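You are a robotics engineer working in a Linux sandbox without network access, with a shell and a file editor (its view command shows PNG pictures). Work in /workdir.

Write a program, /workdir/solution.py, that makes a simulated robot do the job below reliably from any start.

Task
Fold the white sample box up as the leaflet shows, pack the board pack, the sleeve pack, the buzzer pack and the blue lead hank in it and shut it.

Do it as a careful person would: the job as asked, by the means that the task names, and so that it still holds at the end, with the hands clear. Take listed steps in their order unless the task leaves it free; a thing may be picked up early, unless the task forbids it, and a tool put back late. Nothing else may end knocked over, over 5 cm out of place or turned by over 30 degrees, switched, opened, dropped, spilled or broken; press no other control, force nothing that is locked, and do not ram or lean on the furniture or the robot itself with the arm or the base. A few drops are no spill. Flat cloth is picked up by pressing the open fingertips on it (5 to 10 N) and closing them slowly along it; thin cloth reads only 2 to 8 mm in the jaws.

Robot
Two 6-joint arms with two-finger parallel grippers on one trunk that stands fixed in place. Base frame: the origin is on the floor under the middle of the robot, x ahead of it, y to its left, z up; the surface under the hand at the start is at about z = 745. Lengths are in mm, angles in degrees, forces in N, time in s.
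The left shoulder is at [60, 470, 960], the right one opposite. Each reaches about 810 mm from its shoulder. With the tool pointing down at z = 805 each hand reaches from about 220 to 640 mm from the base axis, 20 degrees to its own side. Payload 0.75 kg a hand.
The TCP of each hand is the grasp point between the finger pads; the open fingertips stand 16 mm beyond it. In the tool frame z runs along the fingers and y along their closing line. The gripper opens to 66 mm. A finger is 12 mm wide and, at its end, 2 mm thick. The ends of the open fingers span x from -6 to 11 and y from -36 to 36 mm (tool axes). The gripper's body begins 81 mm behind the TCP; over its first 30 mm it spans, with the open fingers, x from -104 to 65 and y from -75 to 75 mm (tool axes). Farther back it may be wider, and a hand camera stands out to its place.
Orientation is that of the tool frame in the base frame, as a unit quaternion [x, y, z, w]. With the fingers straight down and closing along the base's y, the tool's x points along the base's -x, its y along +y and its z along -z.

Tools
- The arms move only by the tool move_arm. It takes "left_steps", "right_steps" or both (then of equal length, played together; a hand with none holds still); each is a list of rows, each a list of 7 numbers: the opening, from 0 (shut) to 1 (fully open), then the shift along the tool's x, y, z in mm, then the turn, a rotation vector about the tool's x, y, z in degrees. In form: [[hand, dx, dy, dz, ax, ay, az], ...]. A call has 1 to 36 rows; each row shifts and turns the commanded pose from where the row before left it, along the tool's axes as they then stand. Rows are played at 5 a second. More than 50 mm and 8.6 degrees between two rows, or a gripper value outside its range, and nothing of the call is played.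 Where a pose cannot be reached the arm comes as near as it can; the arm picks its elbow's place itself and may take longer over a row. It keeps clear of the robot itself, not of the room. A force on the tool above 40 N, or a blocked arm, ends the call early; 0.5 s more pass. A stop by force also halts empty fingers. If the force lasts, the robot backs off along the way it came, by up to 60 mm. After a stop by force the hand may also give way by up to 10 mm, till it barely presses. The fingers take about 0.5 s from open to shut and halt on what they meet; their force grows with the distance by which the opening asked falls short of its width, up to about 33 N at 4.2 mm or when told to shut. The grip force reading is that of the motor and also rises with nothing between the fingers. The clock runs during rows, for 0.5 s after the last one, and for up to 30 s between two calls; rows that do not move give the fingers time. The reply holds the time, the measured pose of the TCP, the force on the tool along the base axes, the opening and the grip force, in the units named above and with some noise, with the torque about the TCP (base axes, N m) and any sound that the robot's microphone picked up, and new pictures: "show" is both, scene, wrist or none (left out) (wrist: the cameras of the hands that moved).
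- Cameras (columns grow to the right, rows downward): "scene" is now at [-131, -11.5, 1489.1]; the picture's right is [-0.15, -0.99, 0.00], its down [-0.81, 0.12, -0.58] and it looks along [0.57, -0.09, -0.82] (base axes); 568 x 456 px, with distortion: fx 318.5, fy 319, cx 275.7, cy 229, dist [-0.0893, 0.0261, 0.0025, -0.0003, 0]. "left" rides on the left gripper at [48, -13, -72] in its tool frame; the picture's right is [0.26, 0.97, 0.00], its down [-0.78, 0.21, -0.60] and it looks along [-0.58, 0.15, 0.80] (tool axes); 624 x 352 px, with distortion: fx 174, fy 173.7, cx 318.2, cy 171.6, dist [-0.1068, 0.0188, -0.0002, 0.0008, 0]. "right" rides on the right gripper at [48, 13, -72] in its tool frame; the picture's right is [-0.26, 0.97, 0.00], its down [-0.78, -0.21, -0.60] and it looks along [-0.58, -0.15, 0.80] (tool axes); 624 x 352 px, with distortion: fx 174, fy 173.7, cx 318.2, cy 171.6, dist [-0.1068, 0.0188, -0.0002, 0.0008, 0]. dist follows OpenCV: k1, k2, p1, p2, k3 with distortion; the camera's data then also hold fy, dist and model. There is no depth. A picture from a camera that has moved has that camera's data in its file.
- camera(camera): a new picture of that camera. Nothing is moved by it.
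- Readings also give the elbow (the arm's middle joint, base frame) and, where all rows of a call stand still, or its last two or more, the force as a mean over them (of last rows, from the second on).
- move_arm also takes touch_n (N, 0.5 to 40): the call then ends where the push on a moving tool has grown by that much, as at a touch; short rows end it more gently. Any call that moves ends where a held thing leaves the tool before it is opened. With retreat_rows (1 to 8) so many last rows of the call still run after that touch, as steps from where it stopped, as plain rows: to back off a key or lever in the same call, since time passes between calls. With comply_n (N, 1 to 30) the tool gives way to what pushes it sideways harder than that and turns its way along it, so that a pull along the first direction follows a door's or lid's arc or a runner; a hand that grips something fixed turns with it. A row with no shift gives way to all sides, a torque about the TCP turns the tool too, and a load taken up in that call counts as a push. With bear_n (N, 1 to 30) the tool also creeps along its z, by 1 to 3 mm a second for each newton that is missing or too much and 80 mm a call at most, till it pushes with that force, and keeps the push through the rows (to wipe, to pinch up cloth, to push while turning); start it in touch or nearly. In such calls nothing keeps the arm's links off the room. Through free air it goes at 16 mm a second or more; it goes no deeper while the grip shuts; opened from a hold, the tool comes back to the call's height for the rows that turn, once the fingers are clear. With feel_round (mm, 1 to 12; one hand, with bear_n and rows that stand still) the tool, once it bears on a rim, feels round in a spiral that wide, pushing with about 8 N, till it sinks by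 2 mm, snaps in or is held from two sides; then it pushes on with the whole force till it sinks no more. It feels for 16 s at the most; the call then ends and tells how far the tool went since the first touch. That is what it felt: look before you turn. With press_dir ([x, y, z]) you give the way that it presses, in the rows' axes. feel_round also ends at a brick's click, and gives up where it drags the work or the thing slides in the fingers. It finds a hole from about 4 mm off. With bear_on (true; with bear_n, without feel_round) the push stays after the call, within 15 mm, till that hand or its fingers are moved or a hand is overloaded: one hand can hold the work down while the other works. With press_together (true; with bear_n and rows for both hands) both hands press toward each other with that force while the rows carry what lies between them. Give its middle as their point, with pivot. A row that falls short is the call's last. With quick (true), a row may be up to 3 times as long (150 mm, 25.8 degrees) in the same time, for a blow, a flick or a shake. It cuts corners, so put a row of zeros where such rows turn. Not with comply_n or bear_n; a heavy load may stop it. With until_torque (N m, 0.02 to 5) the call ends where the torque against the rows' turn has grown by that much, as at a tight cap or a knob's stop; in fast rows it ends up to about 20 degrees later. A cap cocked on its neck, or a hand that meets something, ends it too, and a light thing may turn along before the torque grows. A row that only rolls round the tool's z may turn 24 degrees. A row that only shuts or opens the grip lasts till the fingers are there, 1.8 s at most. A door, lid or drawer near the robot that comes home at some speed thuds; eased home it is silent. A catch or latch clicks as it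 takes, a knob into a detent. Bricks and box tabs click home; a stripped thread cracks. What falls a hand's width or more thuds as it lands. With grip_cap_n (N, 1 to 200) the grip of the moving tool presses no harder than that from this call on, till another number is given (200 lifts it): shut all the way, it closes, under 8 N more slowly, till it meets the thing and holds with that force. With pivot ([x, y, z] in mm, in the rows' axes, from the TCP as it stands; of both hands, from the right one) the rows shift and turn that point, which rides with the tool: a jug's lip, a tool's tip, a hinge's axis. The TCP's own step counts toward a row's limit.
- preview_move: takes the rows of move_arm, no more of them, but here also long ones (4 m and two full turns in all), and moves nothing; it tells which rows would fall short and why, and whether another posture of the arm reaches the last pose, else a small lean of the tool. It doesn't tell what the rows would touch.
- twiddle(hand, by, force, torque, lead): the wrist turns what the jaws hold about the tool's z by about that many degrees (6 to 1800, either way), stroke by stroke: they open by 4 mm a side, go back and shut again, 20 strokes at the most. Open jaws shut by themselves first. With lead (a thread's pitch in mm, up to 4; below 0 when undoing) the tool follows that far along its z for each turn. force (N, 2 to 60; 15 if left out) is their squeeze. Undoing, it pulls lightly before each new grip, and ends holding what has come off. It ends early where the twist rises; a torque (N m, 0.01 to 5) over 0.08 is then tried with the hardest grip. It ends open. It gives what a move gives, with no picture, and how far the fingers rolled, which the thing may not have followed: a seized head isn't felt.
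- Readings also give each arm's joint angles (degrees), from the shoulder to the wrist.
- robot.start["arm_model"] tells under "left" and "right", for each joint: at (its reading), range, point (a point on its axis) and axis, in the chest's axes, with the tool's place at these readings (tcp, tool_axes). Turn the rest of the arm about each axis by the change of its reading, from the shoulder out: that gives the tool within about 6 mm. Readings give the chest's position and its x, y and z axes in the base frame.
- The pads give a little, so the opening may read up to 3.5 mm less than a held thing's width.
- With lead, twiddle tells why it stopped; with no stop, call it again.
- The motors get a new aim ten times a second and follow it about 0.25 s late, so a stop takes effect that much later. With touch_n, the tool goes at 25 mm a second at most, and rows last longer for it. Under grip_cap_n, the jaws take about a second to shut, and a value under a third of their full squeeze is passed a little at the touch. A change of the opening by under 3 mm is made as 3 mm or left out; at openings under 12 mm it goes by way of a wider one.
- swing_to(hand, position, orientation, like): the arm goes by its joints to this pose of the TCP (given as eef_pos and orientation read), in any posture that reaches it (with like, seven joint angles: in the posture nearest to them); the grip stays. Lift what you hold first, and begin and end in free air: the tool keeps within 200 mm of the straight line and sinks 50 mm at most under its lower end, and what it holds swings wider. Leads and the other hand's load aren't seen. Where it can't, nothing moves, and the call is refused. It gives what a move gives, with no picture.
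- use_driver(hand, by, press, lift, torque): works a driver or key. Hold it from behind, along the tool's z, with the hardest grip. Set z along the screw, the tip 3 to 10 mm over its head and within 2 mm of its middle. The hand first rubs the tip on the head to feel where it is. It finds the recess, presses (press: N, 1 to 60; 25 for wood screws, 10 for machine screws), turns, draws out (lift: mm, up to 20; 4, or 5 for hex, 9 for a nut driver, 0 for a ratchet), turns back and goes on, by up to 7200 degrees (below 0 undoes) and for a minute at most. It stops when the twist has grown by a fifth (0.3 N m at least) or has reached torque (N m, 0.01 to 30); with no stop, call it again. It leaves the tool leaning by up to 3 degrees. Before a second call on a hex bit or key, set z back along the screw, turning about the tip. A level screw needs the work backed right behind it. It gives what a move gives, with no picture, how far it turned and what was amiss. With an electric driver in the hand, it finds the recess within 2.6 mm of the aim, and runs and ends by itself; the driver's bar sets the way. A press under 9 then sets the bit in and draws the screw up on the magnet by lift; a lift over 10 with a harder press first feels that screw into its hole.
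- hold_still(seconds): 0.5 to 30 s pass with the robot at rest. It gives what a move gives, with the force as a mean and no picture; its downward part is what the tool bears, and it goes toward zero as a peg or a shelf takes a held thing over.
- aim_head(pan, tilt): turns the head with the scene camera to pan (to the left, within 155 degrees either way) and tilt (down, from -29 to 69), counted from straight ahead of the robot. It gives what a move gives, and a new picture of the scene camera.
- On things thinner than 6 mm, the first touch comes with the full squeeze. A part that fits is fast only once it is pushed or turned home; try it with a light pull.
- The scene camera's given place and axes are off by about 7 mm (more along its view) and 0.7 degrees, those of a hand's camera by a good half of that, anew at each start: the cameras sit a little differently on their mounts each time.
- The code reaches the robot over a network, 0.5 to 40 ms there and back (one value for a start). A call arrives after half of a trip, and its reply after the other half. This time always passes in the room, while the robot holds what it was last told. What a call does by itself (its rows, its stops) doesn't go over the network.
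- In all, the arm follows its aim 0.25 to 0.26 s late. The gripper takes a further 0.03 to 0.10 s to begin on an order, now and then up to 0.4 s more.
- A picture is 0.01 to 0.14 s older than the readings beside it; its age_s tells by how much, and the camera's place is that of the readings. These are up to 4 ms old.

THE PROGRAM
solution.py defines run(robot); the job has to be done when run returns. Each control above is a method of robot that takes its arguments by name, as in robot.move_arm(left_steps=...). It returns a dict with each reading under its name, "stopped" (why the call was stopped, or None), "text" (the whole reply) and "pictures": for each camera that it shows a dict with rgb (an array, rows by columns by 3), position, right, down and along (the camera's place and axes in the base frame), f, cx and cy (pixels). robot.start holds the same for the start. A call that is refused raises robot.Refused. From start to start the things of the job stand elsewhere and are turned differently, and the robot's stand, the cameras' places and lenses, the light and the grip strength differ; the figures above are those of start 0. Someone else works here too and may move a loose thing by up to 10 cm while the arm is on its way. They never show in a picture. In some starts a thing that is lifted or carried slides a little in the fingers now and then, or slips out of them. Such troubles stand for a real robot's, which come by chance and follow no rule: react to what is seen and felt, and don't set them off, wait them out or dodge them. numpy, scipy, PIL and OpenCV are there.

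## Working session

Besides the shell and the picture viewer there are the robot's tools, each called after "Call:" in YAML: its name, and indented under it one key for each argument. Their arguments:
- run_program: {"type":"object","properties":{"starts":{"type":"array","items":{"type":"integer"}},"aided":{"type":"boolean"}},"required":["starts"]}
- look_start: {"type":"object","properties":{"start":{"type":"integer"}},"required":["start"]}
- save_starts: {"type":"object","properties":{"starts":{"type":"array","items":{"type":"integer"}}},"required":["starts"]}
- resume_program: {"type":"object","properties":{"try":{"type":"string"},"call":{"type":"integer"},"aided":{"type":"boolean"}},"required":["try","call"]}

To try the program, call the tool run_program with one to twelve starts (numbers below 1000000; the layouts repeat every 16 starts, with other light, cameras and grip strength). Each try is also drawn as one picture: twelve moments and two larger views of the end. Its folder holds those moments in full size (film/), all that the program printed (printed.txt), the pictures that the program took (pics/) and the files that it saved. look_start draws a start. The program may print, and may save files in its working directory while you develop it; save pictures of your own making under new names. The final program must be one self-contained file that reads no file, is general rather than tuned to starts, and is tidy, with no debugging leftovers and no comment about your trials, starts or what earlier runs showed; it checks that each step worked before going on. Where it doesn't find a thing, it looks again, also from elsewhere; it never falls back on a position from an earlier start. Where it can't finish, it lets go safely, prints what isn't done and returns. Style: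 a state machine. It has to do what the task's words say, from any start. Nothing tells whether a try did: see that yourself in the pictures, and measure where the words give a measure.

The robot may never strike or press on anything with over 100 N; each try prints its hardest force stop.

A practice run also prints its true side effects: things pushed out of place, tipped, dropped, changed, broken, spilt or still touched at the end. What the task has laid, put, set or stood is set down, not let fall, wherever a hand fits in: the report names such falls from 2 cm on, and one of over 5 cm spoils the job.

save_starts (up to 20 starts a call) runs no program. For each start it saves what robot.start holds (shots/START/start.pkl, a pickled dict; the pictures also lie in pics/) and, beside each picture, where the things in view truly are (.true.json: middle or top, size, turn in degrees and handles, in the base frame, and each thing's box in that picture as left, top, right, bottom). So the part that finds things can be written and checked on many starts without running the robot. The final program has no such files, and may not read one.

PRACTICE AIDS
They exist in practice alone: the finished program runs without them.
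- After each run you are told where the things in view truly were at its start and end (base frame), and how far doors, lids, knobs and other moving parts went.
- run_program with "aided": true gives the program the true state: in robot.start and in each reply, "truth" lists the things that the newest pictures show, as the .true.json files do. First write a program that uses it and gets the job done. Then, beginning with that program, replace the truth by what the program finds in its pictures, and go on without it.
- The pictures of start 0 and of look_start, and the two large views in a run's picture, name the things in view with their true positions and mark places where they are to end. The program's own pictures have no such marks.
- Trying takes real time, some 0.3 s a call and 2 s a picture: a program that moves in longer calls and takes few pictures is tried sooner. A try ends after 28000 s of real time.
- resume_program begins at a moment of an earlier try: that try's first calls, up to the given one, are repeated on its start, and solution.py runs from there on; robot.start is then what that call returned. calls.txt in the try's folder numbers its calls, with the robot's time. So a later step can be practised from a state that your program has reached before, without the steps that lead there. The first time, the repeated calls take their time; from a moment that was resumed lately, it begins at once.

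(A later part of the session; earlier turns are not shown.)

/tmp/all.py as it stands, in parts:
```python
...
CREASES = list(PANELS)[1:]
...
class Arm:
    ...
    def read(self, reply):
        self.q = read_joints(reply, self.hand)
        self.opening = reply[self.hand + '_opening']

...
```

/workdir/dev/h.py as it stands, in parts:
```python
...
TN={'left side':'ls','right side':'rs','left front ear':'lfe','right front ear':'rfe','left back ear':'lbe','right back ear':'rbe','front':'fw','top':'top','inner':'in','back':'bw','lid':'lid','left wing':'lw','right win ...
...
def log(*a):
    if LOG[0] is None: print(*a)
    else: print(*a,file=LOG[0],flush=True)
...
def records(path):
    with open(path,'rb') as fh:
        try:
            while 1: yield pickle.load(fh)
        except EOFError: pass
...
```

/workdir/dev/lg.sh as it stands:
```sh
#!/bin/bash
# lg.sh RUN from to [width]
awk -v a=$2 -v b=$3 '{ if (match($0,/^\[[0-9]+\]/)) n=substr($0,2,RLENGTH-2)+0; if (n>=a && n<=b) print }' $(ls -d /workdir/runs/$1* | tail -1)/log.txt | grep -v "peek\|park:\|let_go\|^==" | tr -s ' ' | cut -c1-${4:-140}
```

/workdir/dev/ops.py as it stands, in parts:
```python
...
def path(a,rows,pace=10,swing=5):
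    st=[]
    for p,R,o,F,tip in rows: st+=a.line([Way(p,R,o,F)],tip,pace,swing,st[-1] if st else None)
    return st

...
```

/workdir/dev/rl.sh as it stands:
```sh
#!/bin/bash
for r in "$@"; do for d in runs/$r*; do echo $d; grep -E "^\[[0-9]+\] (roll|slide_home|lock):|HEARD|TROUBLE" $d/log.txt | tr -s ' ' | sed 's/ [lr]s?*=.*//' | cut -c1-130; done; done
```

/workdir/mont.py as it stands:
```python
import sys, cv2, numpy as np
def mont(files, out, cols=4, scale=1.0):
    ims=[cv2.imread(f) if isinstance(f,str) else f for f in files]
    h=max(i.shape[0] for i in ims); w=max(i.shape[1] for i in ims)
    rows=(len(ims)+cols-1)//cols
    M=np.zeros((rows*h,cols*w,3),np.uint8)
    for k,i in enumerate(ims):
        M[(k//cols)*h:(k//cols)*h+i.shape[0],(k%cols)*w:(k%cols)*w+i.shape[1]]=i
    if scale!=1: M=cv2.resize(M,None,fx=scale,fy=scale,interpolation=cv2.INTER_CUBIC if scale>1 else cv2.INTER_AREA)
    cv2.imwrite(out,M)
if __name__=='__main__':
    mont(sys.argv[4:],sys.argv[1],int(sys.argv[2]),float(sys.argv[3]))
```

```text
truly, at the start (base frame, mm): white sample box middle [417.0, 162.0, 746.0], turned 22.0 degrees; board pack middle [594.0, -79.0, 755.0], turned -6.0 degrees; white sample box inside top [417.0, 164.0, 748.0], turned 22.0 degrees; sleeve pack middle [418.0, -106.0, 754.0], turned -114.0 degrees; buzzer pack middle [575.0, -7.0, 754.0], turned 1.0 degrees; blue lead hank middle [501.0, -101.0, 755.0], turned -120.0 degrees; white sample box left front ear middle [353.0, 23.0, 746.0], turned to -0.0 degrees (shut 90.0, open 0.0); white sample box left side middle [313.0, 120.0, 746.0], turned to 0.0 degrees (shut 90.0, open 0.0); white sample box left back ear middle [274.0, 217.0, 746.0], turned to 0.0 degrees (shut 90.0, open 0.0); white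 sample box inner wall middle [478.0, 12.0, 746.0], turned to -0.0 degrees (shut 90.0, open 0.0); white sample box wall top middle [468.0, 38.0, 746.0], turned to -0.0 degrees (shut 90.0, open 0.0); white sample box back wall middle [378.0, 259.0, 746.0], turned to -0.0 degrees (shut 90.0, open 0.0); white sample box front wall middle [457.0, 65.0, 746.0], turned to -0.0 degrees (shut 90.0, open 0.0); white sample box left lid wing middle [245.0, 316.0, 746.0], turned to 0.0 degrees (shut 90.0, open 0.0); white sample box right side middle [521.0, 204.0, 746.0], turned to -0.0 degrees (shut 90.0, open 0.0); white sample box lid middle [340.0, 352.0, 746.0], turned to -0.0 degrees (shut 90.0, open 0.0)
truly, at the end (base frame, mm): white sample box middle [375.0, -13.0, 746.0], turned 0.0 degrees; board pack middle [412.0, 19.0, 758.0], turned 0.0 degrees; white sample box inside top [375.0, -11.0, 748.0], turned 0.0 degrees; buzzer pack middle [411.0, -37.0, 757.0], turned 0.0 degrees; blue lead hank middle [344.0, -36.0, 758.0], turned -179.0 degrees; white sample box wall top middle [375.0, -89.0, 798.0], turned to 78.1 degrees (shut 90.0, open 0.0); white sample box left front ear middle [318.0, -89.0, 772.0], turned to 89.6 degrees (shut 90.0, open 0.0); white sample box front wall middle [375.0, -92.0, 772.0], turned to 89.6 degrees (shut 90.0, open 0.0); white sample box inner wall middle [375.0, -85.0, 774.0], turned to 100.9 degrees (shut 90.0, open 0.0); white sample box right front ear middle [432.0, -89.0, 772.0], turned to 89.6 degrees (shut 90.0, open 0.0); white sample box left back ear middle [317.0, 63.0, 772.0], turned to 89.5 degrees (shut 90.0, open 0.0); white sample box back wall middle [375.0, 67.0, 772.0], turned to 87.6 degrees (shut 90.0, open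 0.0)
truly, parts that move: white sample box left front ear turns from 90 (shut) to 0 (open) degrees: -0 at the start, -61.2 to 142.2 on the way, 89.6 at the end; white sample box left side turns from 90 (shut) to 0 (open) degrees: 0 at the start, 0 to 155.5 on the way, 90 at the end; white sample box left back ear turns from 90 (shut) to 0 (open) degrees: 0 at the start, -61.2 to 144.8 on the way, 89.5 at the end; white sample box inner wall turns from 90 (shut) to 0 (open) degrees: -0 at the start, -0.1 to 110.1 on the way, 100.9 at the end; white sample box wall top turns from 90 (shut) to 0 (open) degrees: -0 at the start, -0.2 to 90.7 on the way, 78.1 at the end; white sample box back wall turns from 90 (shut) to 0 (open) degrees: -0 at the start, -0.8 to 90.5 on the way, 87.6 at the end; white sample box front wall turns from 90 (shut) to 0 (open) degrees: -0 at the start, -3.1 to 90 on the way, 89.6 at the end; white sample box left lid wing turns from 90 (shut) to 0 (open) degrees: 0 at the start, 0 to 148.8 on the way, 88.8 at the end
ended at finished t 878 calls 352 real 530

start 107: the program ran to its end; ended at 872 s after 343 calls; force stops 0; side effects: none; picture: runs/066_start107/film.png
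truly, at the start (base frame, mm): white sample box middle [311.0, 161.0, 746.0], turned -6.0 degrees; board pack middle [300.0, -140.0, 755.0], turned -152.0 degrees; white sample box inside top [311.0, 163.0, 748.0], turned -6.0 degrees; sleeve pack middle [296.0, -253.0, 754.0], turned -88.0 degrees; buzzer pack middle [500.0, -17.0, 754.0], turned 178.0 degrees; blue lead hank middle [473.0, -139.0, 755.0], turned -177.0 degrees; white sample box front wall middle [300.0, 57.0, 746.0], turned to -0.0 degrees (shut 90.0, open 0.0); white sample box wall top middle [297.0, 28.0, 746.0], turned to -0.0 degrees (shut 90.0, open 0.0); white sample box left front ear middle [188.0, 69.0, 746.0], turned to -0.0 degrees (shut 90.0, open 0.0); white sample box inner wall middle [294.0, 0.0, 746.0], turned to -0.0 degrees (shut 90.0, open 0.0); white sample box left side middle [199.0, 173.0, 746.0], turned to -0.0 degrees (shut 90.0, open 0.0); white sample box right front ear middle [411.0, 45.0, 746.0], turned to -0.0 degrees (shut 90.0, open 0.0); white sample box right side middle [422.0, 149.0, 746.0], turned to -0.0 degrees (shut 90.0, open 0.0); white sample box back wall middle [322.0, 265.0, 746.0], turned to -0.0 degrees (shut 90.0, open 0.0); white sample box left back ear middle [210.0, 277.0, 746.0], turned to 0.0 degrees (shut 90.0, open 0.0); white sample box right back ear middle [433.0, 253.0, 746.0], turned to 0.0 degrees (shut 90.0, open 0.0)
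truly, at the end (base frame, mm): white sample box middle [374.0, -29.0, 746.0], turned -1.0 degrees; board pack middle [413.0, 4.0, 758.0], turned 179.0 degrees; white sample box inside top [374.0, -27.0, 748.0], turned -1.0 degrees; sleeve pack middle [329.0, 0.0, 757.0], turned 0.0 degrees; buzzer pack middle [424.0, -52.0, 757.0], turned 179.0 degrees; blue lead hank middle [338.0, -53.0, 758.0], turned 179.0 degrees; white sample box wall top middle [372.0, -105.0, 798.0], turned to 79.0 degrees (shut 90.0, open 0.0); white sample box left front ear middle [315.0, -104.0, 772.0], turned to 89.6 degrees (shut 90.0, open 0.0); white sample box front wall middle [372.0, -108.0, 772.0], turned to 89.6 degrees (shut 90.0, open 0.0); white sample box inner wall middle [372.0, -101.0, 774.0], turned to 100.0 degrees (shut 90.0, open 0.0); white sample box left back ear middle [317.0, 48.0, 772.0], turned to 89.5 degrees (shut 90.0, open 0.0); white sample box back wall middle [375.0, 51.0, 772.0], turned to 88.5 degrees (shut 90.0, open 0.0)
truly, parts that move: white sample box front wall turns from 90 (shut) to 0 (open) degrees: -0 at the start, -3.4 to 90.1 on the way, 89.6 at the end; white sample box wall top turns from 90 (shut) to 0 (open) degrees: -0 at the start, -0.2 to 90.6 on the way, 79 at the end; white sample box left front ear turns from 90 (shut) to 0 (open) degrees: -0 at the start, -55.6 to 141.8 on the way, 89.6 at the end; white sample box inner wall turns from 90 (shut) to 0 (open) degrees: -0 at the start, -0.1 to 109.2 on the way, 100 at the end; white sample box left side turns from 90 (shut) to 0 (open) degrees: -0 at the start, -0 to 153.8 on the way, 89.7 at the end; white sample box right front ear turns from 90 (shut) to 0 (open) degrees: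 -0 at the start, -36.7 to 147.8 on the way, 89.6 at the end; white sample box right side turns from 90 (shut) to 0 (open) degrees: -0 at the start, -0 to 148.7 on the way, 89.5 at the end; white sample box back wall turns from 90 (shut) to 0 (open) degrees: -0 at the start, -2 to 90.5 on the way, 88.5 at the end
ended at finished t 872 calls 343 real 531

start 108: the program ran to its end; ended at 898 s after 361 calls; force stops 1, the hardest at 40 N; side effects: none; picture: runs/066_start108/film.png
truly, at the start (base frame, mm): white sample box middle [400.0, 238.0, 746.0], turned -30.0 degrees; board pack middle [374.0, -273.0, 755.0], turned -55.0 degrees; white sample box inside top [401.0, 239.0, 748.0], turned -30.0 degrees; sleeve pack middle [303.0, -136.0, 754.0], turned 107.0 degrees; buzzer pack middle [630.0, -167.0, 754.0], turned 74.0 degrees; blue lead hank middle [383.0, -21.0, 755.0], turned 103.0 degrees; white sample box front wall middle [347.0, 147.0, 746.0], turned to -0.0 degrees (shut 90.0, open 0.0); white sample box wall top middle [332.0, 122.0, 746.0], turned to -0.0 degrees (shut 90.0, open 0.0); white sample box inner wall middle [318.0, 98.0, 746.0], turned to -0.0 degrees (shut 90.0, open 0.0); white sample box left front ear middle [250.0, 204.0, 746.0], turned to -0.0 degrees (shut 90.0, open 0.0); white sample box right front ear middle [444.0, 90.0, 746.0], turned to -0.0 degrees (shut 90.0, open 0.0); white sample box left side middle [303.0, 294.0, 746.0], turned to -0.0 degrees (shut 90.0, open 0.0); white sample box right side middle [497.0, 181.0, 746.0], turned to 0.0 degrees (shut 90.0, open 0.0); white sample box back wall middle [453.0, 328.0, 746.0], turned to -0.0 degrees (shut 90.0, open 0.0); white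 sample box left back ear middle [356.0, 384.0, 746.0], turned to 0.0 degrees (shut 90.0, open 0.0); white sample box right back ear middle [550.0, 271.0, 746.0], turned to 0.0 degrees (shut 90.0, open 0.0)
truly, at the end (base frame, mm): white sample box middle [380.0, -15.0, 746.0], turned -1.0 degrees; board pack middle [419.0, 15.0, 758.0], turned 0.0 degrees; white sample box inside top [380.0, -13.0, 748.0], turned -1.0 degrees; sleeve pack middle [343.0, 18.0, 757.0], turned 179.0 degrees; buzzer pack middle [419.0, -38.0, 757.0], turned 2.0 degrees; blue lead hank middle [343.0, -40.0, 758.0], turned 179.0 degrees; white sample box wall top middle [379.0, -91.0, 798.0], turned to 78.8 degrees (shut 90.0, open 0.0); white sample box left front ear middle [322.0, -90.0, 772.0], turned to 89.6 degrees (shut 90.0, open 0.0); white sample box front wall middle [379.0, -94.0, 772.0], turned to 89.6 degrees (shut 90.0, open 0.0); white sample box inner wall middle [379.0, -87.0, 774.0], turned to 100.3 degrees (shut 90.0, open 0.0); white sample box left back ear middle [323.0, 62.0, 772.0], turned to 89.6 degrees (shut 90.0, open 0.0); white sample box back wall middle [381.0, 65.0, 772.0], turned to 89.9 degrees (shut 90.0, open 0.0)
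truly, parts that move: white sample box front wall turns from 90 (shut) to 0 (open) degrees: -0 at the start, -2.8 to 90 on the way, 89.6 at the end; white sample box wall top turns from 90 (shut) to 0 (open) degrees: -0 at the start, -0.2 to 88.8 on the way, 78.8 at the end; white sample box inner wall turns from 90 (shut) to 0 (open) degrees: -0 at the start, -0.1 to 109.5 on the way, 100.3 at the end; white sample box left front ear turns from 90 (shut) to 0 (open) degrees: -0 at the start, -49.6 to 141.7 on the way, 89.6 at the end; white sample box right front ear turns from 90 (shut) to 0 (open) degrees: -0 at the start, -32.1 to 147.6 on the way, 89.6 at the end; white sample box left side turns from 90 (shut) to 0 (open) degrees: -0 at the start, -0 to 152 on the way, 89.8 at the end; white sample box right side turns from 90 (shut) to 0 (open) degrees: 0 at the start, 0 to 147.7 on the way, 89.1 at the end; white sample box back wall turns from 90 (shut) to 0 (open) degrees: -0 at the start, -0.9 to 90.5 on the way, 89.9 at the end
TROUBLE in sides call 66: a move ended early: stopped in row 15 (left hand): the force on the tool passed its limit at 40 N (the readings are from after the stop); the commanded pose is now the measured one [1266, 1253, 1165, 819, 813]
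TROUBLE in sides call 121: a move ended early: stopped in row 11 (left hand): the held thing left the tool; the commanded pose is now the measured one [1266, 1251, 1183, 819, 813]
ended at finished t 898 calls 361 real 543

start 109: the program ran to its end; ended at 832 s after 327 calls; force stops 0; side effects: none; picture: runs/066_start109/film.png
truly, at the start (base frame, mm): white sample box middle [486.0, 340.0, 746.0], turned 13.0 degrees; board pack middle [460.0, -228.0, 755.0], turned 62.0 degrees; white sample box inside top [486.0, 341.0, 748.0], turned 13.0 degrees; sleeve pack middle [437.0, 85.0, 754.0], turned 168.0 degrees; buzzer pack middle [609.0, -79.0, 754.0], turned 88.0 degrees; blue lead hank middle [470.0, -88.0, 755.0], turned -127.0 degrees; white sample box left front ear middle [401.0, 212.0, 746.0], turned to -0.0 degrees (shut 90.0, open 0.0); white sample box left side middle [377.0, 314.0, 746.0], turned to 0.0 degrees (shut 90.0, open 0.0); white sample box front wall middle [510.0, 238.0, 746.0], turned to -0.0 degrees (shut 90.0, open 0.0); white sample box wall top middle [517.0, 210.0, 746.0], turned to -0.0 degrees (shut 90.0, open 0.0); white sample box inner wall middle [523.0, 182.0, 746.0], turned to -0.0 degrees (shut 90.0, open 0.0); white sample box left back ear middle [353.0, 416.0, 746.0], turned to 0.0 degrees (shut 90.0, open 0.0); white sample box back wall middle [462.0, 442.0, 746.0], turned to -0.0 degrees (shut 90.0, open 0.0); white sample box right front ear middle [619.0, 263.0, 746.0], turned to -0.0 degrees (shut 90.0, open 0.0); white sample box right side middle [595.0, 366.0, 746.0], turned to -0.0 degrees (shut 90.0, open 0.0); white sample box left lid wing middle [339.0, 518.0, 746.0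], turned to 0.0 degrees (shut 90.0, open 0.0)
truly, at the end (base frame, mm): white sample box middle [410.0, -26.0, 746.0], turned -1.0 degrees; board pack middle [449.0, 6.0, 758.0], turned -1.0 degrees; white sample box inside top [410.0, -25.0, 748.0], turned -1.0 degrees; sleeve pack middle [373.0, 4.0, 757.0], turned 179.0 degrees; buzzer pack middle [456.0, -54.0, 757.0], turned -1.0 degrees; blue lead hank middle [375.0, -52.0, 758.0], turned 179.0 degrees; white sample box wall top middle [409.0, -102.0, 798.0], turned to 80.4 degrees (shut 90.0, open 0.0); white sample box left front ear middle [351.0, -101.0, 772.0], turned to 89.6 degrees (shut 90.0, open 0.0); white sample box front wall middle [409.0, -106.0, 772.0], turned to 89.5 degrees (shut 90.0, open 0.0); white sample box inner wall middle [409.0, -99.0, 773.0], turned to 98.7 degrees (shut 90.0, open 0.0); white sample box right front ear middle [466.0, -104.0, 772.0], turned to 89.6 degrees (shut 90.0, open 0.0); white sample box left back ear middle [354.0, 51.0, 772.0], turned to 89.4 degrees (shut 90.0, open 0.0); white sample box back wall middle [412.0, 54.0, 772.0], turned to 87.6 degrees (shut 90.0, open 0.0)
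truly, parts that move: white sample box left front ear turns from 90 (shut) to 0 (open) degrees: -0 at the start, -43.5 to 141.9 on the way, 89.6 at the end; white sample box left side turns from 90 (shut) to 0 (open) degrees: 0 at the start, 0 to 152.1 on the way, 89.7 at the end; white sample box front wall turns from 90 (shut) to 0 (open) degrees: -0 at the start, -2.9 to 90.3 on the way, 89.5 at the end; white sample box wall top turns from 90 (shut) to 0 (open) degrees: -0 at the start, -0.2 to 97 on the way, 80.4 at the end; white sample box inner wall turns from 90 (shut) to 0 (open) degrees: -0 at the start, -0 to 110.2 on the way, 98.7 at the end; white sample box left back ear turns from 90 (shut) to 0 (open) degrees: 0 at the start, -44 to 144.9 on the way, 89.4 at the end; white sample box back wall turns from 90 (shut) to 0 (open) degrees: -0 at the start, -1 to 90.5 on the way, 87.6 at the end; white sample box right front ear turns from 90 (shut) to 0 (open) degrees: -0 at the start, -52.2 to 147.7 on the way, 89.6 at the end
ended at finished t 832 calls 327 real 510

start 110: the program ran to its end; ended at 863 s after 340 calls; force stops 0; side effects: none; picture: runs/066_start110/film.png
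truly, at the start (base frame, mm): white sample box middle [408.0, 213.0, 746.0], turned 19.0 degrees; board pack middle [346.0, -65.0, 755.0], turned 40.0 degrees; white sample box inside top [407.0, 214.0, 748.0], turned 19.0 degrees; sleeve pack middle [315.0, -219.0, 754.0], turned 60.0 degrees; buzzer pack middle [470.0, -30.0, 754.0], turned -132.0 degrees; blue lead hank middle [409.0, -230.0, 755.0], turned -105.0 degrees; white sample box left front ear middle [336.0, 77.0, 746.0], turned to -0.0 degrees (shut 90.0, open 0.0); white sample box left side middle [301.0, 176.0, 746.0], turned to -0.0 degrees (shut 90.0, open 0.0); white sample box front wall middle [441.0, 113.0, 746.0], turned to -0.0 degrees (shut 90.0, open 0.0); white sample box wall top middle [451.0, 86.0, 746.0], turned to -0.0 degrees (shut 90.0, open 0.0); white sample box inner wall middle [460.0, 59.0, 746.0], turned to -0.0 degrees (shut 90.0, open 0.0); white sample box left back ear middle [268.0, 275.0, 746.0], turned to 0.0 degrees (shut 90.0, open 0.0); white sample box back wall middle [374.0, 312.0, 746.0], turned to -0.0 degrees (shut 90.0, open 0.0); white sample box right front ear middle [548.0, 149.0, 746.0], turned to -0.0 degrees (shut 90.0, open 0.0); white sample box right side middle [514.0, 249.0, 746.0], turned to -0.0 degrees (shut 90.0, open 0.0); small label carton middle [725.0, -240.0, 795.0], turned -89.0 degrees
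truly, at the end (base frame, mm): white sample box middle [377.0, -15.0, 746.0], turned -1.0 degrees; board pack middle [421.0, 14.0, 758.0], turned 0.0 degrees; white sample box inside top [377.0, -14.0, 748.0], turned -1.0 degrees; sleeve pack middle [340.0, 19.0, 757.0], turned 0.0 degrees; buzzer pack middle [419.0, -39.0, 757.0], turned 179.0 degrees; white sample box wall top middle [375.0, -91.0, 798.0], turned to 78.9 degrees (shut 90.0, open 0.0); white sample box left front ear middle [318.0, -90.0, 772.0], turned to 89.6 degrees (shut 90.0, open 0.0); white sample box front wall middle [375.0, -95.0, 772.0], turned to 89.6 degrees (shut 90.0, open 0.0); white sample box inner wall middle [375.0, -88.0, 774.0], turned to 100.2 degrees (shut 90.0, open 0.0); white sample box right front ear middle [432.0, -92.0, 772.0], turned to 89.6 degrees (shut 90.0, open 0.0); white sample box left back ear middle [320.0, 62.0, 772.0], turned to 89.6 degrees (shut 90.0, open 0.0); white sample box back wall middle [378.0, 64.0, 772.0], turned to 89.5 degrees (shut 90.0, open 0.0); leaflet middle [672.0, 287.0, 878.0], turned -81.0 degrees; white sample box right back ear middle [436.0, 59.0, 772.0], turned to 89.6 degrees (shut 90.0, open 0.0)
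truly, parts that move: white sample box left front ear turns from 90 (shut) to 0 (open) degrees: -0 at the start, -46.5 to 140.8 on the way, 89.6 at the end; white sample box left side turns from 90 (shut) to 0 (open) degrees: -0 at the start, -0 to 152.9 on the way, 89.4 at the end; white sample box front wall turns from 90 (shut) to 0 (open) degrees: -0 at the start, -2.8 to 90.5 on the way, 89.6 at the end; white sample box wall top turns from 90 (shut) to 0 (open) degrees: -0 at the start, -0.2 to 90.7 on the way, 78.9 at the end; white sample box inner wall turns from 90 (shut) to 0 (open) degrees: -0 at the start, -0.1 to 110.2 on the way, 100.2 at the end; white sample box left back ear turns from 90 (shut) to 0 (open) degrees: 0 at the start, -47 to 144.2 on the way, 89.6 at the end; white sample box back wall turns from 90 (shut) to 0 (open) degrees: -0 at the start, -1.2 to 90.5 on the way, 89.5 at the end; white sample box right front ear turns from 90 (shut) to 0 (open) degrees: -0 at the start, -50.8 to 148.6 on the way, 89.6 at the end
TROUBLE in roll call 183: the inner wall does not stay down [1487, 1500]
ended at finished t 863 calls 340 real 538

start 111: the program ran to its end; ended at 833 s after 323 calls; force stops 0; side effects: none; picture: runs/066_start111/film.png
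truly, at the start (base frame, mm): white sample box middle [452.0, 112.0, 746.0], turned 4.0 degrees; board pack middle [315.0, -329.0, 755.0], turned 121.0 degrees; white sample box inside top [452.0, 114.0, 748.0], turned 4.0 degrees; sleeve pack middle [332.0, -136.0, 754.0], turned 131.0 degrees; buzzer pack middle [436.0, -151.0, 754.0], turned -129.0 degrees; blue lead hank middle [548.0, -141.0, 755.0], turned 2.0 degrees; white sample box left side middle [340.0, 105.0, 746.0], turned to 0.0 degrees (shut 90.0, open 0.0); white sample box left front ear middle [347.0, 1.0, 746.0], turned to -0.0 degrees (shut 90.0, open 0.0); white sample box left back ear middle [334.0, 209.0, 746.0], turned to 0.0 degrees (shut 90.0, open 0.0); white sample box front wall middle [459.0, 8.0, 746.0], turned to -0.0 degrees (shut 90.0, open 0.0); white sample box wall top middle [461.0, -21.0, 746.0], turned to -0.0 degrees (shut 90.0, open 0.0); white sample box inner wall middle [462.0, -49.0, 746.0], turned to -0.0 degrees (shut 90.0, open 0.0); white sample box back wall middle [446.0, 217.0, 746.0], turned to -0.0 degrees (shut 90.0, open 0.0); small label carton middle [775.0, -290.0, 795.0], turned -89.0 degrees; white sample box left lid wing middle [338.0, 313.0, 746.0], turned to 0.0 degrees (shut 90.0, open 0.0); white sample box right side middle [564.0, 120.0, 746.0], turned to 0.0 degrees (shut 90.0, open 0.0)
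truly, at the end (base frame, mm): white sample box middle [376.0, -20.0, 746.0], turned 0.0 degrees; board pack middle [417.0, 11.0, 758.0], turned 180.0 degrees; white sample box inside top [376.0, -18.0, 748.0], turned 0.0 degrees; sleeve pack middle [342.0, 12.0, 757.0], turned -180.0 degrees; buzzer pack middle [422.0, -43.0, 757.0], turned -179.0 degrees; blue lead hank middle [338.0, -43.0, 758.0], turned 0.0 degrees; white sample box wall top middle [375.0, -96.0, 798.0], turned to 79.3 degrees (shut 90.0, open 0.0); white sample box left front ear middle [318.0, -95.0, 772.0], turned to 89.6 degrees (shut 90.0, open 0.0); white sample box front wall middle [375.0, -99.0, 772.0], turned to 89.6 degrees (shut 90.0, open 0.0); white sample box inner wall middle [375.0, -92.0, 774.0], turned to 99.7 degrees (shut 90.0, open 0.0); white sample box left back ear middle [318.0, 57.0, 772.0], turned to 89.4 degrees (shut 90.0, open 0.0); white sample box back wall middle [376.0, 60.0, 772.0], turned to 87.6 degrees (shut 90.0, open 0.0)
truly, parts that move: white sample box left side turns from 90 (shut) to 0 (open) degrees: 0 at the start, 0 to 152.9 on the way, 89.7 at the end; white sample box left front ear turns from 90 (shut) to 0 (open) degrees: -0 at the start, -52.7 to 143.3 on the way, 89.6 at the end; white sample box left back ear turns from 90 (shut) to 0 (open) degrees: 0 at the start, -52.7 to 143.4 on the way, 89.4 at the end; white sample box front wall turns from 90 (shut) to 0 (open) degrees: -0 at the start, -1.3 to 90.1 on the way, 89.6 at the end; white sample box wall top turns from 90 (shut) to 0 (open) degrees: -0 at the start, -0.2 to 91.2 on the way, 79.3 at the end; white sample box inner wall turns from 90 (shut) to 0 (open) degrees: -0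 at the start, -0 to 110.1 on the way, 99.7 at the end; white sample box back wall turns from 90 (shut) to 0 (open) degrees: -0 at the start, -0.8 to 90.5 on the way, 87.6 at the end; white sample box left lid wing turns from 90 (shut) to 0 (open) degrees: 0 at the start, 0 to 146.7 on the way, 88 at the end
ended at finished t 832 calls 323 real 515
```

```bash
cd /workdir && cat > dev/fin.py <<'EOF'
import sys; sys.path.insert(0,'/workdir/dev')
from h import *
for d in sorted(sum((glob.glob(f'/workdir/runs/{r}*') for r in sys.argv[1:]),[])):
    st=list(records(d+'/ck2.pkl'))[-1]; T=st['truth']; L=open(d+'/log.txt').read()
    print(os.path.basename(d),st['state'],' '.join(f"{TN[k]}={T[k]['now']:.0f}" for k in CREASES if k in T),'| clicks',L.count('click'),'thud',L.count('thud'),'other',{l.split(None,2)[2] for l in L.splitlines() if 'HEARD' in l and 'click' not in l})
EOF
python3 dev/fin.py 066; dev/rl.sh 066_start110; for s in 100 101 102 103 104 105 106 107 108 109 111; do grep -E "^\[[0-9]+\] roll:14(7|8)" runs/066_start$s/log.txt | tail -3 | sed 's/.* o /o /; s/ [lr]s?*=.*//; s/ bw.*//; s/ lid.*//' | tr '\n' '|'; grep -c "slide_home:1498" runs/066_start$s/log.txt; done
```

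```text
066_start100 finished fw=90 top=78 in=101 bw=88 lid=94 flap=86 rs=90 rbe=90 rfe=90 rw=88 ls=90 lbe=89 lfe=90 lw=88 | clicks 2 thud 0 other set()
066_start101 finished fw=90 top=78 in=101 bw=88 lid=94 flap=86 rs=90 rbe=90 rfe=90 rw=88 ls=90 lbe=90 lfe=90 lw=89 | clicks 2 thud 0 other set()
066_start102 finished fw=90 top=80 in=99 bw=88 lid=94 flap=86 rs=90 rbe=90 rfe=90 rw=88 ls=90 lbe=89 lfe=90 lw=88 | clicks 2 thud 0 other set()
066_start103 finished fw=90 top=79 in=100 bw=88 lid=94 flap=86 rs=90 rbe=90 rfe=90 rw=89 ls=90 lbe=90 lfe=90 lw=88 | clicks 2 thud 0 other set()
066_start104 finished fw=90 top=78 in=101 bw=88 lid=94 flap=86 rs=90 rbe=90 rfe=90 rw=88 ls=90 lbe=90 lfe=90 lw=88 | clicks 2 thud 0 other set()
066_start105 finished fw=90 top=79 in=100 bw=89 lid=93 flap=87 rs=90 rbe=90 rfe=90 rw=88 ls=90 lbe=90 lfe=90 lw=88 | clicks 2 thud 0 other set()
066_start106 finished fw=90 top=78 in=101 bw=88 lid=94 flap=86 rs=90 rbe=90 rfe=90 rw=88 ls=90 lbe=90 lfe=90 lw=89 | clicks 2 thud 0 other set()
066_start107 finished fw=90 top=79 in=100 bw=88 lid=93 flap=87 rs=90 rbe=90 rfe=90 rw=88 ls=90 lbe=90 lfe=90 lw=89 | clicks 2 thud 0 other set()
066_start108 finished fw=90 top=79 in=100 bw=90 lid=92 flap=88 rs=89 rbe=90 rfe=90 rw=88 ls=90 lbe=90 lfe=90 lw=89 | clicks 2 thud 0 other set()
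066_start109 finished fw=90 top=80 in=99 bw=88 lid=94 flap=86 rs=90 rbe=90 rfe=90 rw=88 ls=90 lbe=89 lfe=90 lw=88 | clicks 2 thud 0 other set()
066_start110 finished fw=90 top=79 in=100 bw=90 lid=92 flap=88 rs=90 rbe=90 rfe=90 rw=88 ls=89 lbe=90 lfe=90 lw=88 | clicks 2 thud 0 other set()
066_start111 finished fw=90 top=79 in=100 bw=88 lid=94 flap=86 rs=90 rbe=90 rfe=90 rw=89 ls=90 lbe=89 lfe=90 lw=88 | clicks 2 thud 0 other set()
runs/066_start110
[175] roll:1463 r [ 1.1 -204.7 92. ] lag [-1.1 -0.3 3. ] o 0.0 F 15 fw=36 top=1 in=1
[176] roll:1463 SEE right (188, 0) [378.2 24.3 -0.7] err [ 2.3 -3.7 -0. ] fw=38/36 top=-0/1 in=0/1
[177] roll:1475 r [ 0.1 -87.6 78.8] lag [-0.1 3. 1. ] o 0.0 F 16 fw=84 top=3 in=3
[178] roll:1476 r [ -1.7 -41.8 54.7] lag [1.7 1.8 1.8] o 50.7 F 19 fw=78 top=91 in=12
[179] roll:1482 r [ -2.1 -66.2 30.2] lag [ 2.1 -1.3 -2.7] o 43.4 F 18 fw=86 top=81 in=56
[180] roll:1485 r [ 0. -72.3 23.1] lag [-0. -3.5 -8.1] o 15.8 F 19 fw=89 top=80 in=87
[181] slide_home:1493 r [ 0.1 -72.5 23.1] lag [-0.1 -3.3 -8.1] o 15.1 F 17 fw=89 top=79 in=89
[182] slide_home:1498 r [ -1.3 -75.4 95.2] lag [ 1.3 -0.4 -0.2] o 25.1 F 9 fw=49 top=49 in=46
[183] slide_home:1499 SEE right (91, 1) [377.8 23.8 -1.2] err [ 2.4 -1. -0.2] fw=48/49 top=40/49 in=55/46
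TROUBLE in roll call 183: the inner wall does not stay down [1487, 1500]
[201] roll:1463 r [ 0.3 -205.6 95.4] lag [-0.3 0.6 -0.4] o 0.0 F 13 fw=49 top=49 in=46
[202] roll:1463 SEE right (158, 1) [380.3 23.8 -0.1] err [ 2.4 0.8 -0.1] fw=48/49 top=43/49 in=54/46
[203] roll:1479 r [ -2. -68. 66.6] lag [ 2. -3.5 -6.1] o 50.1 F 13 fw=90 top=49 in=46
[204] roll:1481 r [ -5.6 -57.2 45.6] lag [ 5.6 -3.8 1.4] o 46.5 F 21 fw=90 top=50 in=46
[205] roll:1482 r [ -2. -70.3 24.6] lag [2. 2.8 2.9] o 43.0 F 23 fw=86 top=70 in=75
[206] roll:1485 r [ 3. -76.2 20.5] lag [-3. 0.4 -5.5] o 8.5 F 21 fw=90 top=70 in=110
[207] slide_home:1493 r [ 3. -76.3 20.5] lag [-3. 0.5 -5.5] o 8.5 F 19 fw=90 top=70 in=110
[208] slide_home:1496 r [ 2.9 -76.6 20.6] lag [-2.9 0.8 -5.6] o 8.8 F 5 fw=90 top=70 in=110
[209] slide_home:1497 r [ 1.4 -78.1 20.2] lag [-1.4 2.3 -0.2] o 8.8 F 10 fw=90 top=72 in=108
[210] slide_home:1496 r [ 1.5 -78.2 20.1] lag [-1.5 2.4 -0.1] o 8.7 F 11 fw=90 top=72 in=108
 HEARD 211 click, click
[211] slide_home:1497 r [ 1.8 -78.1 18. ] lag [-1.8 2.3 -4. ] o 8.8 F 21 fw=90 top=80 in=100
[212] slide_home:1498 r [ 1. -78.1 96. ] lag [-1. 2.3 -1. ] o 24.6 F 9 fw=90 top=80 in=100
[213] slide_home:1499 SEE right (122, 1) [381.5 22. 1. ] err [ 0.9 -2. -0.2] fw=91/90 top=78/80 in=101/100
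o 49.9 F 14 fw=77 top=90 in=12|o 43.5 F 18 fw=87 top=84 in=54|o 8.3 F 19 fw=90 top=70 in=110|1
o 50.0 F 18 fw=79 top=88 in=12|o 43.0 F 21 fw=87 top=78 in=66|o 8.4 F 20 fw=90 top=70 in=110|1
o 50.0 F 17 fw=78 top=92 in=12|o 43.4 F 18 fw=88 top=89 in=55|o 8.3 F 15 fw=90 top=70 in=110|1
o 49.8 F 17 fw=76 top=92 in=12|o 43.2 F 17 fw=87 top=82 in=51|o 8.2 F 14 fw=90 top=70 in=110|1
o 49.8 F 19 fw=77 top=89 in=12|o 43.6 F 18 fw=87 top=81 in=60|o 8.2 F 23 fw=90 top=68 in=112|1
o 50.0 F 16 fw=80 top=87 in=12|o 43.8 F 20 fw=88 top=90 in=53|o 8.5 F 19 fw=90 top=74 in=107|1
o 49.9 F 8 fw=78 top=91 in=11|o 42.9 F 18 fw=87 top=83 in=59|o 8.2 F 18 fw=90 top=70 in=110|1
o 49.9 F 16 fw=78 top=91 in=12|o 43.6 F 19 fw=88 top=89 in=52|o 12.5 F 13 fw=89 top=72 in=100|2
o 50.0 F 19 fw=78 top=89 in=12|o 43.9 F 21 fw=87 top=78 in=66|o 8.3 F 22 fw=90 top=71 in=110|1
o 49.7 F 22 fw=80 top=90 in=11|o 43.2 F 25 fw=88 top=97 in=44|o 8.6 F 16 fw=90 top=70 in=110|1
o 49.6 F 16 fw=77 top=91 in=12|o 43.5 F 19 fw=88 top=91 in=52|o 11.2 F 16 fw=90 top=70 in=105|1
```

```bash
cd /workdir && dev/lg.sh 066_start108 55 130 150 | grep -v "^\[[0-9]*\] stroke:11[56][0-2]"
```

```text
[55] set_down:1070 r [ 142.3 -440.5 13.3] lag [ 0.4 -1.3 -1.4] o 35.0 F 6 
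[56] set_down:1071 r [ 142.8 -441.3 2.8] lag [ 0.2 -1.8 -2.9] o 35.0 F 12 
[57] set_down:1073 r [ 141.4 -442.1 35.3] lag [1.3 0.3 0.6] o 43.2 F 10 
[59] clear:1225 SEE scene (280, 4) [398.4 235.7 -30.2] err [-1.8 -1.9 0.2] 
 board on_table 0.61 at [ 375.5 -280. ] 128 err [ 1.5 -7. ] 2 tilt 0 z 755.0
 buzzer on_table 0.77 at [ 630.5 -170. ] 75 err [ 0.5 -3. ] 1 tilt 0 z 754.0
 blue l on_table 0.53 at [ 303. -222.5] 0 err [-2. -6.5] 1 tilt 0 z 755.0
 sleeve on_table 0.68 at [ 310.5 -342.5] 0 err [ 1.5 -7.5] 1 tilt 0 z 754.0
[61] sides:1263 SEE scene (270, 4) [398.5 235.8 -30.2] err [-1.7 -1.8 0.2] 
[62] raise_side:1245 l [-75.8 10.3 59.4] lag [-0.7 -0.3 -1.4] o 66.0 F 7 
[63] raise_side:1246 SEE left (125, 2) [398.6 236.1 -30.1] err [-1.6 -1.5 0.1] ls=2/-0
[64] stroke:1157 l [-75.6 10.9 13.9] lag [-0.4 -0.9 1.1] o 66.0 F 7 
[65] stroke:1158 l [-78. 9.9 5.4] lag [ 3. 0.1 -2.4] o 61.9 F 35 
[66] stroke:1165 l [-65.7 9.9 4.4] lag [0. 0. 0.] o 45.1 F 15 ls=23
TROUBLE in sides call 66: a move ended early: stopped in row 15 (left hand): the force on the tool passed its limit at 40 N (the readings are from aft
[76] step:1740 SEE scene (195, 4) [412.8 230.8 -29.2] err [-1.2 -1.3 0.4] ls=2/23
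[78] sides:1263 SEE scene (191, 4) [413.2 230.6 -29.2] err [-0.8 -1.5 0.4] ls=2/23
[79] raise_side:1245 l [-74.8 10.1 60.6] lag [-1.7 -0.1 -2.6] o 63.9 F 7 ls=23
[80] raise_side:1246 SEE left (134, 2) [412.3 230.8 -29.2] err [-1.7 -1.2 0.5] ls=23/23
[81] stroke:1157 l [-69.9 8. 16.3] lag [-1.9 2. -1.3] o 63.9 F 7 ls=23
[82] stroke:1158 l [-73.2 8.8 5.8] lag [ 2.4 1.2 -2.8] o 58.7 F 29 ls=23
[83] stroke:1165 l [-59.7 9.7 6.2] lag [-12.4 0.3 -1.6] o 41.8 F 30 ls=96
[84] stroke:1168 l [-80.3 10.8 18.1] lag [-0.2 -0.8 -0.8] o 66.0 F 13 fw=1 ls=46
[85] raise_side:1245 l [-76.3 10.2 58.6] lag [-0.2 -0.2 -0.6] o 66.0 F 13 fw=1 ls=46
[86] raise_side:1246 SEE left (127, 1) [403.2 237.5 -29.2] err [-1.6 -3.1 0.3] ls=44/46
[87] fold_over:1174 l [-76.3 10.5 16.5] lag [-0.2 -0.5 -1.5] o 66.0 F 7 fw=1 ls=46
[88] fold_over:1175 l [-76.9 11.4 5.5] lag [ 0.4 -1.4 -2.5] o 65.6 F 17 fw=1 ls=46
[89] fold_over:1176 l [-89.7 11.8 5.8] lag [ 5.5 -1.8 -2.8] o 2.0 F 29 fw=1 ls=91
[90] fold_over:1181 l [-81. 8.9 6.6] lag [-3.5 1.1 -2.1] o 2.2 F 26 ls=130
[92] fold_over:1183 l [-82.8 10. 7.1] lag [-1.7 0. -1.1] o 2.0 F 15 ls=90
[93] carry:940 l [-67.1 -80.3 7.4] lag [-1.8 -1.6 -0.5] o 2.0 F 14 ls=90
[94] sides:1272 l [-62.7 10. 76.4] lag [ 0.2 -0. 1.6] o 51.9 F 10 ls=75
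[95] sides:1275 SEE left (124, 2) [387.2 201.2 -0. ] err [-3.2 0.4 0.3] ls=75/75
[96] raise_side:1245 l [73.5 12.7 53.1] lag [ 3. -2.7 4.9] o 66.0 F 13 ls=75
[97] raise_side:1246 SEE left (105, 1) [387.8 196.9 -0.1] err [-2.6 -3.9 0.2] rs=1/0 ls=75/75
[98] stroke:1157 l [76.3 10.3 14.4] lag [-0.4 -0.3 0.6] o 66.0 F 19 ls=75
[99] stroke:1158 l [78.7 10.2 5.8] lag [-3.7 -0.2 -2.8] o 59.2 F 29 ls=75
[100] stroke:1165 l [72.2 7.6 1.3] lag [3.6 2.4 3.3] o 44.0 F 15 ls=74 rs=10
[101] stroke:1168 l [82.5 10.4 17. ] lag [-2. -0.4 0.4] o 66.0 F 17 ls=74 rs=10
[102] raise_side:1245 l [78.5 8.7 59.1] lag [-2. 1.3 -1.1] o 66.0 F 21 ls=74 rs=10
[103] raise_side:1246 SEE left (90, 1) [382.5 195.9 -0.1] err [-2.1 -3.9 0.2] rs=11/10 ls=75/74
[104] stroke:1157 l [77.6 10.1 15. ] lag [-2.6 -0.1 0. ] o 66.0 F 4 ls=74 rs=10
[105] stroke:1158 l [76.9 10.3 5.8] lag [-2.9 -0.3 -2.8] o 59.7 F 29 ls=74 rs=10
[106] stroke:1165 l [71.1 5.6 4.3] lag [3.2 4.4 0.3] o 46.6 F 19 ls=74 rs=63
[107] stroke:1168 l [80.3 10.5 17.2] lag [ 0.2 -0.5 0.1] o 65.5 F 18 ls=74 rs=28
[108] raise_side:1245 l [76.5 10.2 58.3] lag [ 0. -0.2 -0.3] o 65.5 F 20 ls=74 rs=28
[109] raise_side:1246 SEE left (87, 0) [376.8 196.7 -0.1] err [-1.8 -4.3 0.1] rs=29/28 ls=75/74
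[110] stroke:1157 l [69.4 10.2 15.8] lag [ 0.3 -0.2 -0.8] o 65.5 F 6 ls=74 rs=28
[111] stroke:1158 l [63.8 9. 5.8] lag [ 4.9 1. -2.8] o 45.2 F 24 ls=74 rs=49
[112] stroke:1165 l [77. 4.9 1.7] lag [6.5 5.1 2.9] o 34.9 F 21 ls=74 rs=109
[113] stroke:1168 l [81.5 9.7 17.5] lag [-1. 0.3 -0.2] o 66.0 F 17 ls=74 rs=53
[114] raise_side:1245 l [76.2 9.6 58.9] lag [ 0.3 0.4 -0.9] o 66.0 F 18 ls=74 rs=53
[115] raise_side:1246 SEE left (98, 2) [373.9 195.4 0.5] err [-2.7 -3.8 0.1] rs=53/53 ls=75/74
[116] fold_over:1174 l [75.8 10.2 14.4] lag [ 0.7 -0.2 0.6] o 66.0 F 17 ls=74 rs=53
[117] fold_over:1175 l [77.6 10.1 5.9] lag [-1.1 -0.1 -2.9] o 66.0 F 17 ls=74 rs=53
[118] fold_over:1176 l [89.8 9.6 5.8] lag [-5.7 0.4 -2.8] o 3.7 F 18 ls=74 rs=84
[119] fold_over:1181 l [86. 10.1 6.4] lag [-1.5 -0.1 -1.9] o 4.2 F 15 ls=74 rs=128
[121] fold_over:1183 l [86.8 9.2 12. ] lag [0. 0. 0.] o 2.0 F 1 ls=74 rs=88
TROUBLE in sides call 121: a move ended early: stopped in row 11 (left hand): the held thing left the tool; the commanded pose is now the measured one
```

```bash
cd /workdir && cat dev/inb.py; for s in 104 107 102 103; do echo $s; awk '/== fill/{f=1} /== shut/{f=0} f' runs/066_start$s/log.txt | grep -E "on_table|in_box|set_down:1071|grasp:102[0-9].* o [345]|stow" | sed 's/ fw.*//' | tr -s ' ' | cut -c1-130 | sed -n '11,17p'; done
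```

```text
import sys; sys.path.insert(0,'/workdir/dev')
from h import *
ims=[]
for run in sys.argv[1:]:
    VS=views(run); L=[(n,v,b,t) for n,(v,b,t) in VS.items() if v.rec['site'].startswith('check_in')]
    for n,v,b,t in L[:4]:
        b.loosen(5); f=b.fit(v); b.adopt(f)
        c=v.project(b.camera(v),V(*b['place'][:2],760)); x0=int(np.clip(c[0]-110,0,v.width-220)); y0=int(np.clip(c[1]-90,0,v.height-180))
        ims.append(cv2.resize(v.rgb[y0:y0+180,x0:x0+220,::-1],None,fx=1.5,fy=1.5,interpolation=cv2.INTER_CUBIC))
mont(ims,'/tmp/o.png',4)
104
[274] set_down:1071 r [-37. 32.3 5.1] lag [-0.6 -1.8 -2.1] o 38.6 F 19
 sleeve in_box 0.58 at [344.4 19.2] 0 err [ 0.4 -2.8] 1 tilt 0 z 757.0
 buzzer on_table 0.82 at [ 346. -300.5] 0 err [-3. -3.5] 0 tilt 0 z 754.0
[283] stow:1629 SEE right (51, 11) [386.7 -11. 1.7] err [ 8.3 -2. 2.2]
[285] set_down:1071 r [ 39.4 -24.9 3.8] lag [-2.8 2.3 -0.8] o 35.0 F 16
 buzzer in_box 0.78 at [427.8 -35.7] 0 err [-0.2 -3.7] -2 tilt 0 z 757.0
 blue l on_table 0.58 at [ 539.5 -197.5] 63 err [-3.5 -5.5] 1 tilt 0 z 755.0
107
[308] set_down:1071 r [ 38.5 -24.7 1.1] lag [-0.4 0.2 1.9] o 35.2 F 10
 buzzer in_box 0.75 at [427.6 -38. ] 0 err [4.6 5. ] 2 tilt 0 z 757.0
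 blue l on_table 0.56 at [ 399.5 -234. ] 0 err [5.5 4. ] 1 tilt 0 z 755.0
[317] stow:1629 SEE right (91, 3) [376.9 -14. -0.5] err [4.1 5.8 1.1]
[319] set_down:1071 r [-35.4 -25.4 2. ] lag [-0.8 0.5 1. ] o 35.2 F 9
 blue l in_box 0.39 at [340.8 -40.5] 0 err [3.8 3.5] 2 tilt 0 z 758.0
102
[296] set_down:1071 r [ 37.5 -25. 2.1] lag [0.8 0.9 0.9] o 35.0 F 21
 buzzer in_box 0.77 at [422.3 -44. ] 0 err [-3.7 -4. ] -2 tilt 0 z 757.0
 blue l on_table 0.58 at [ 510.5 -220. ] 0 err [-5.5 -4. ] -1 tilt 0 z 755.0
[306] stow:1629 SEE right (77, 9) [375.1 -17.5 -0.9] err [-2.7 -2.5 -0.9]
[308] set_down:1071 r [-37.2 -26. 1.7] lag [ 0. -0.6 1.3] o 35.0 F 15
 blue l in_box 0.40 at [337.1 -46.2] 0 err [-2.9 -3.2] -1 tilt 0 z 758.0
103
[269] stow:1629 SEE right (110, 5) [377.4 -14.9 -1. ] err [-3. 3.3 0.6]
[271] set_down:1071 r [-37.4 29.7 4.7] lag [-2.2 1. -1.7] o 38.6 F 15
 sleeve in_box 0.60 at [339.7 15.1] 0 err [-4.3 4.1] 1 tilt 0 z 757.0
 buzzer on_table 0.83 at [ 426.5 -253.5] 0 err [0.5 4.5] 0 tilt 0 z 754.0
[280] stow:1629 SEE right (48, 14) [378. -14.5 0. ] err [-2.2 4.3 1.6]
[282] set_down:1071 r [ 39.8 -23.9 2.2] lag [-1.3 0.6 0.8] o 35.0 F 11
 buzzer in_box 0.66 at [417. -40.3] 0 err [-3. 3.7] 0 tilt 0 z 757.0
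```

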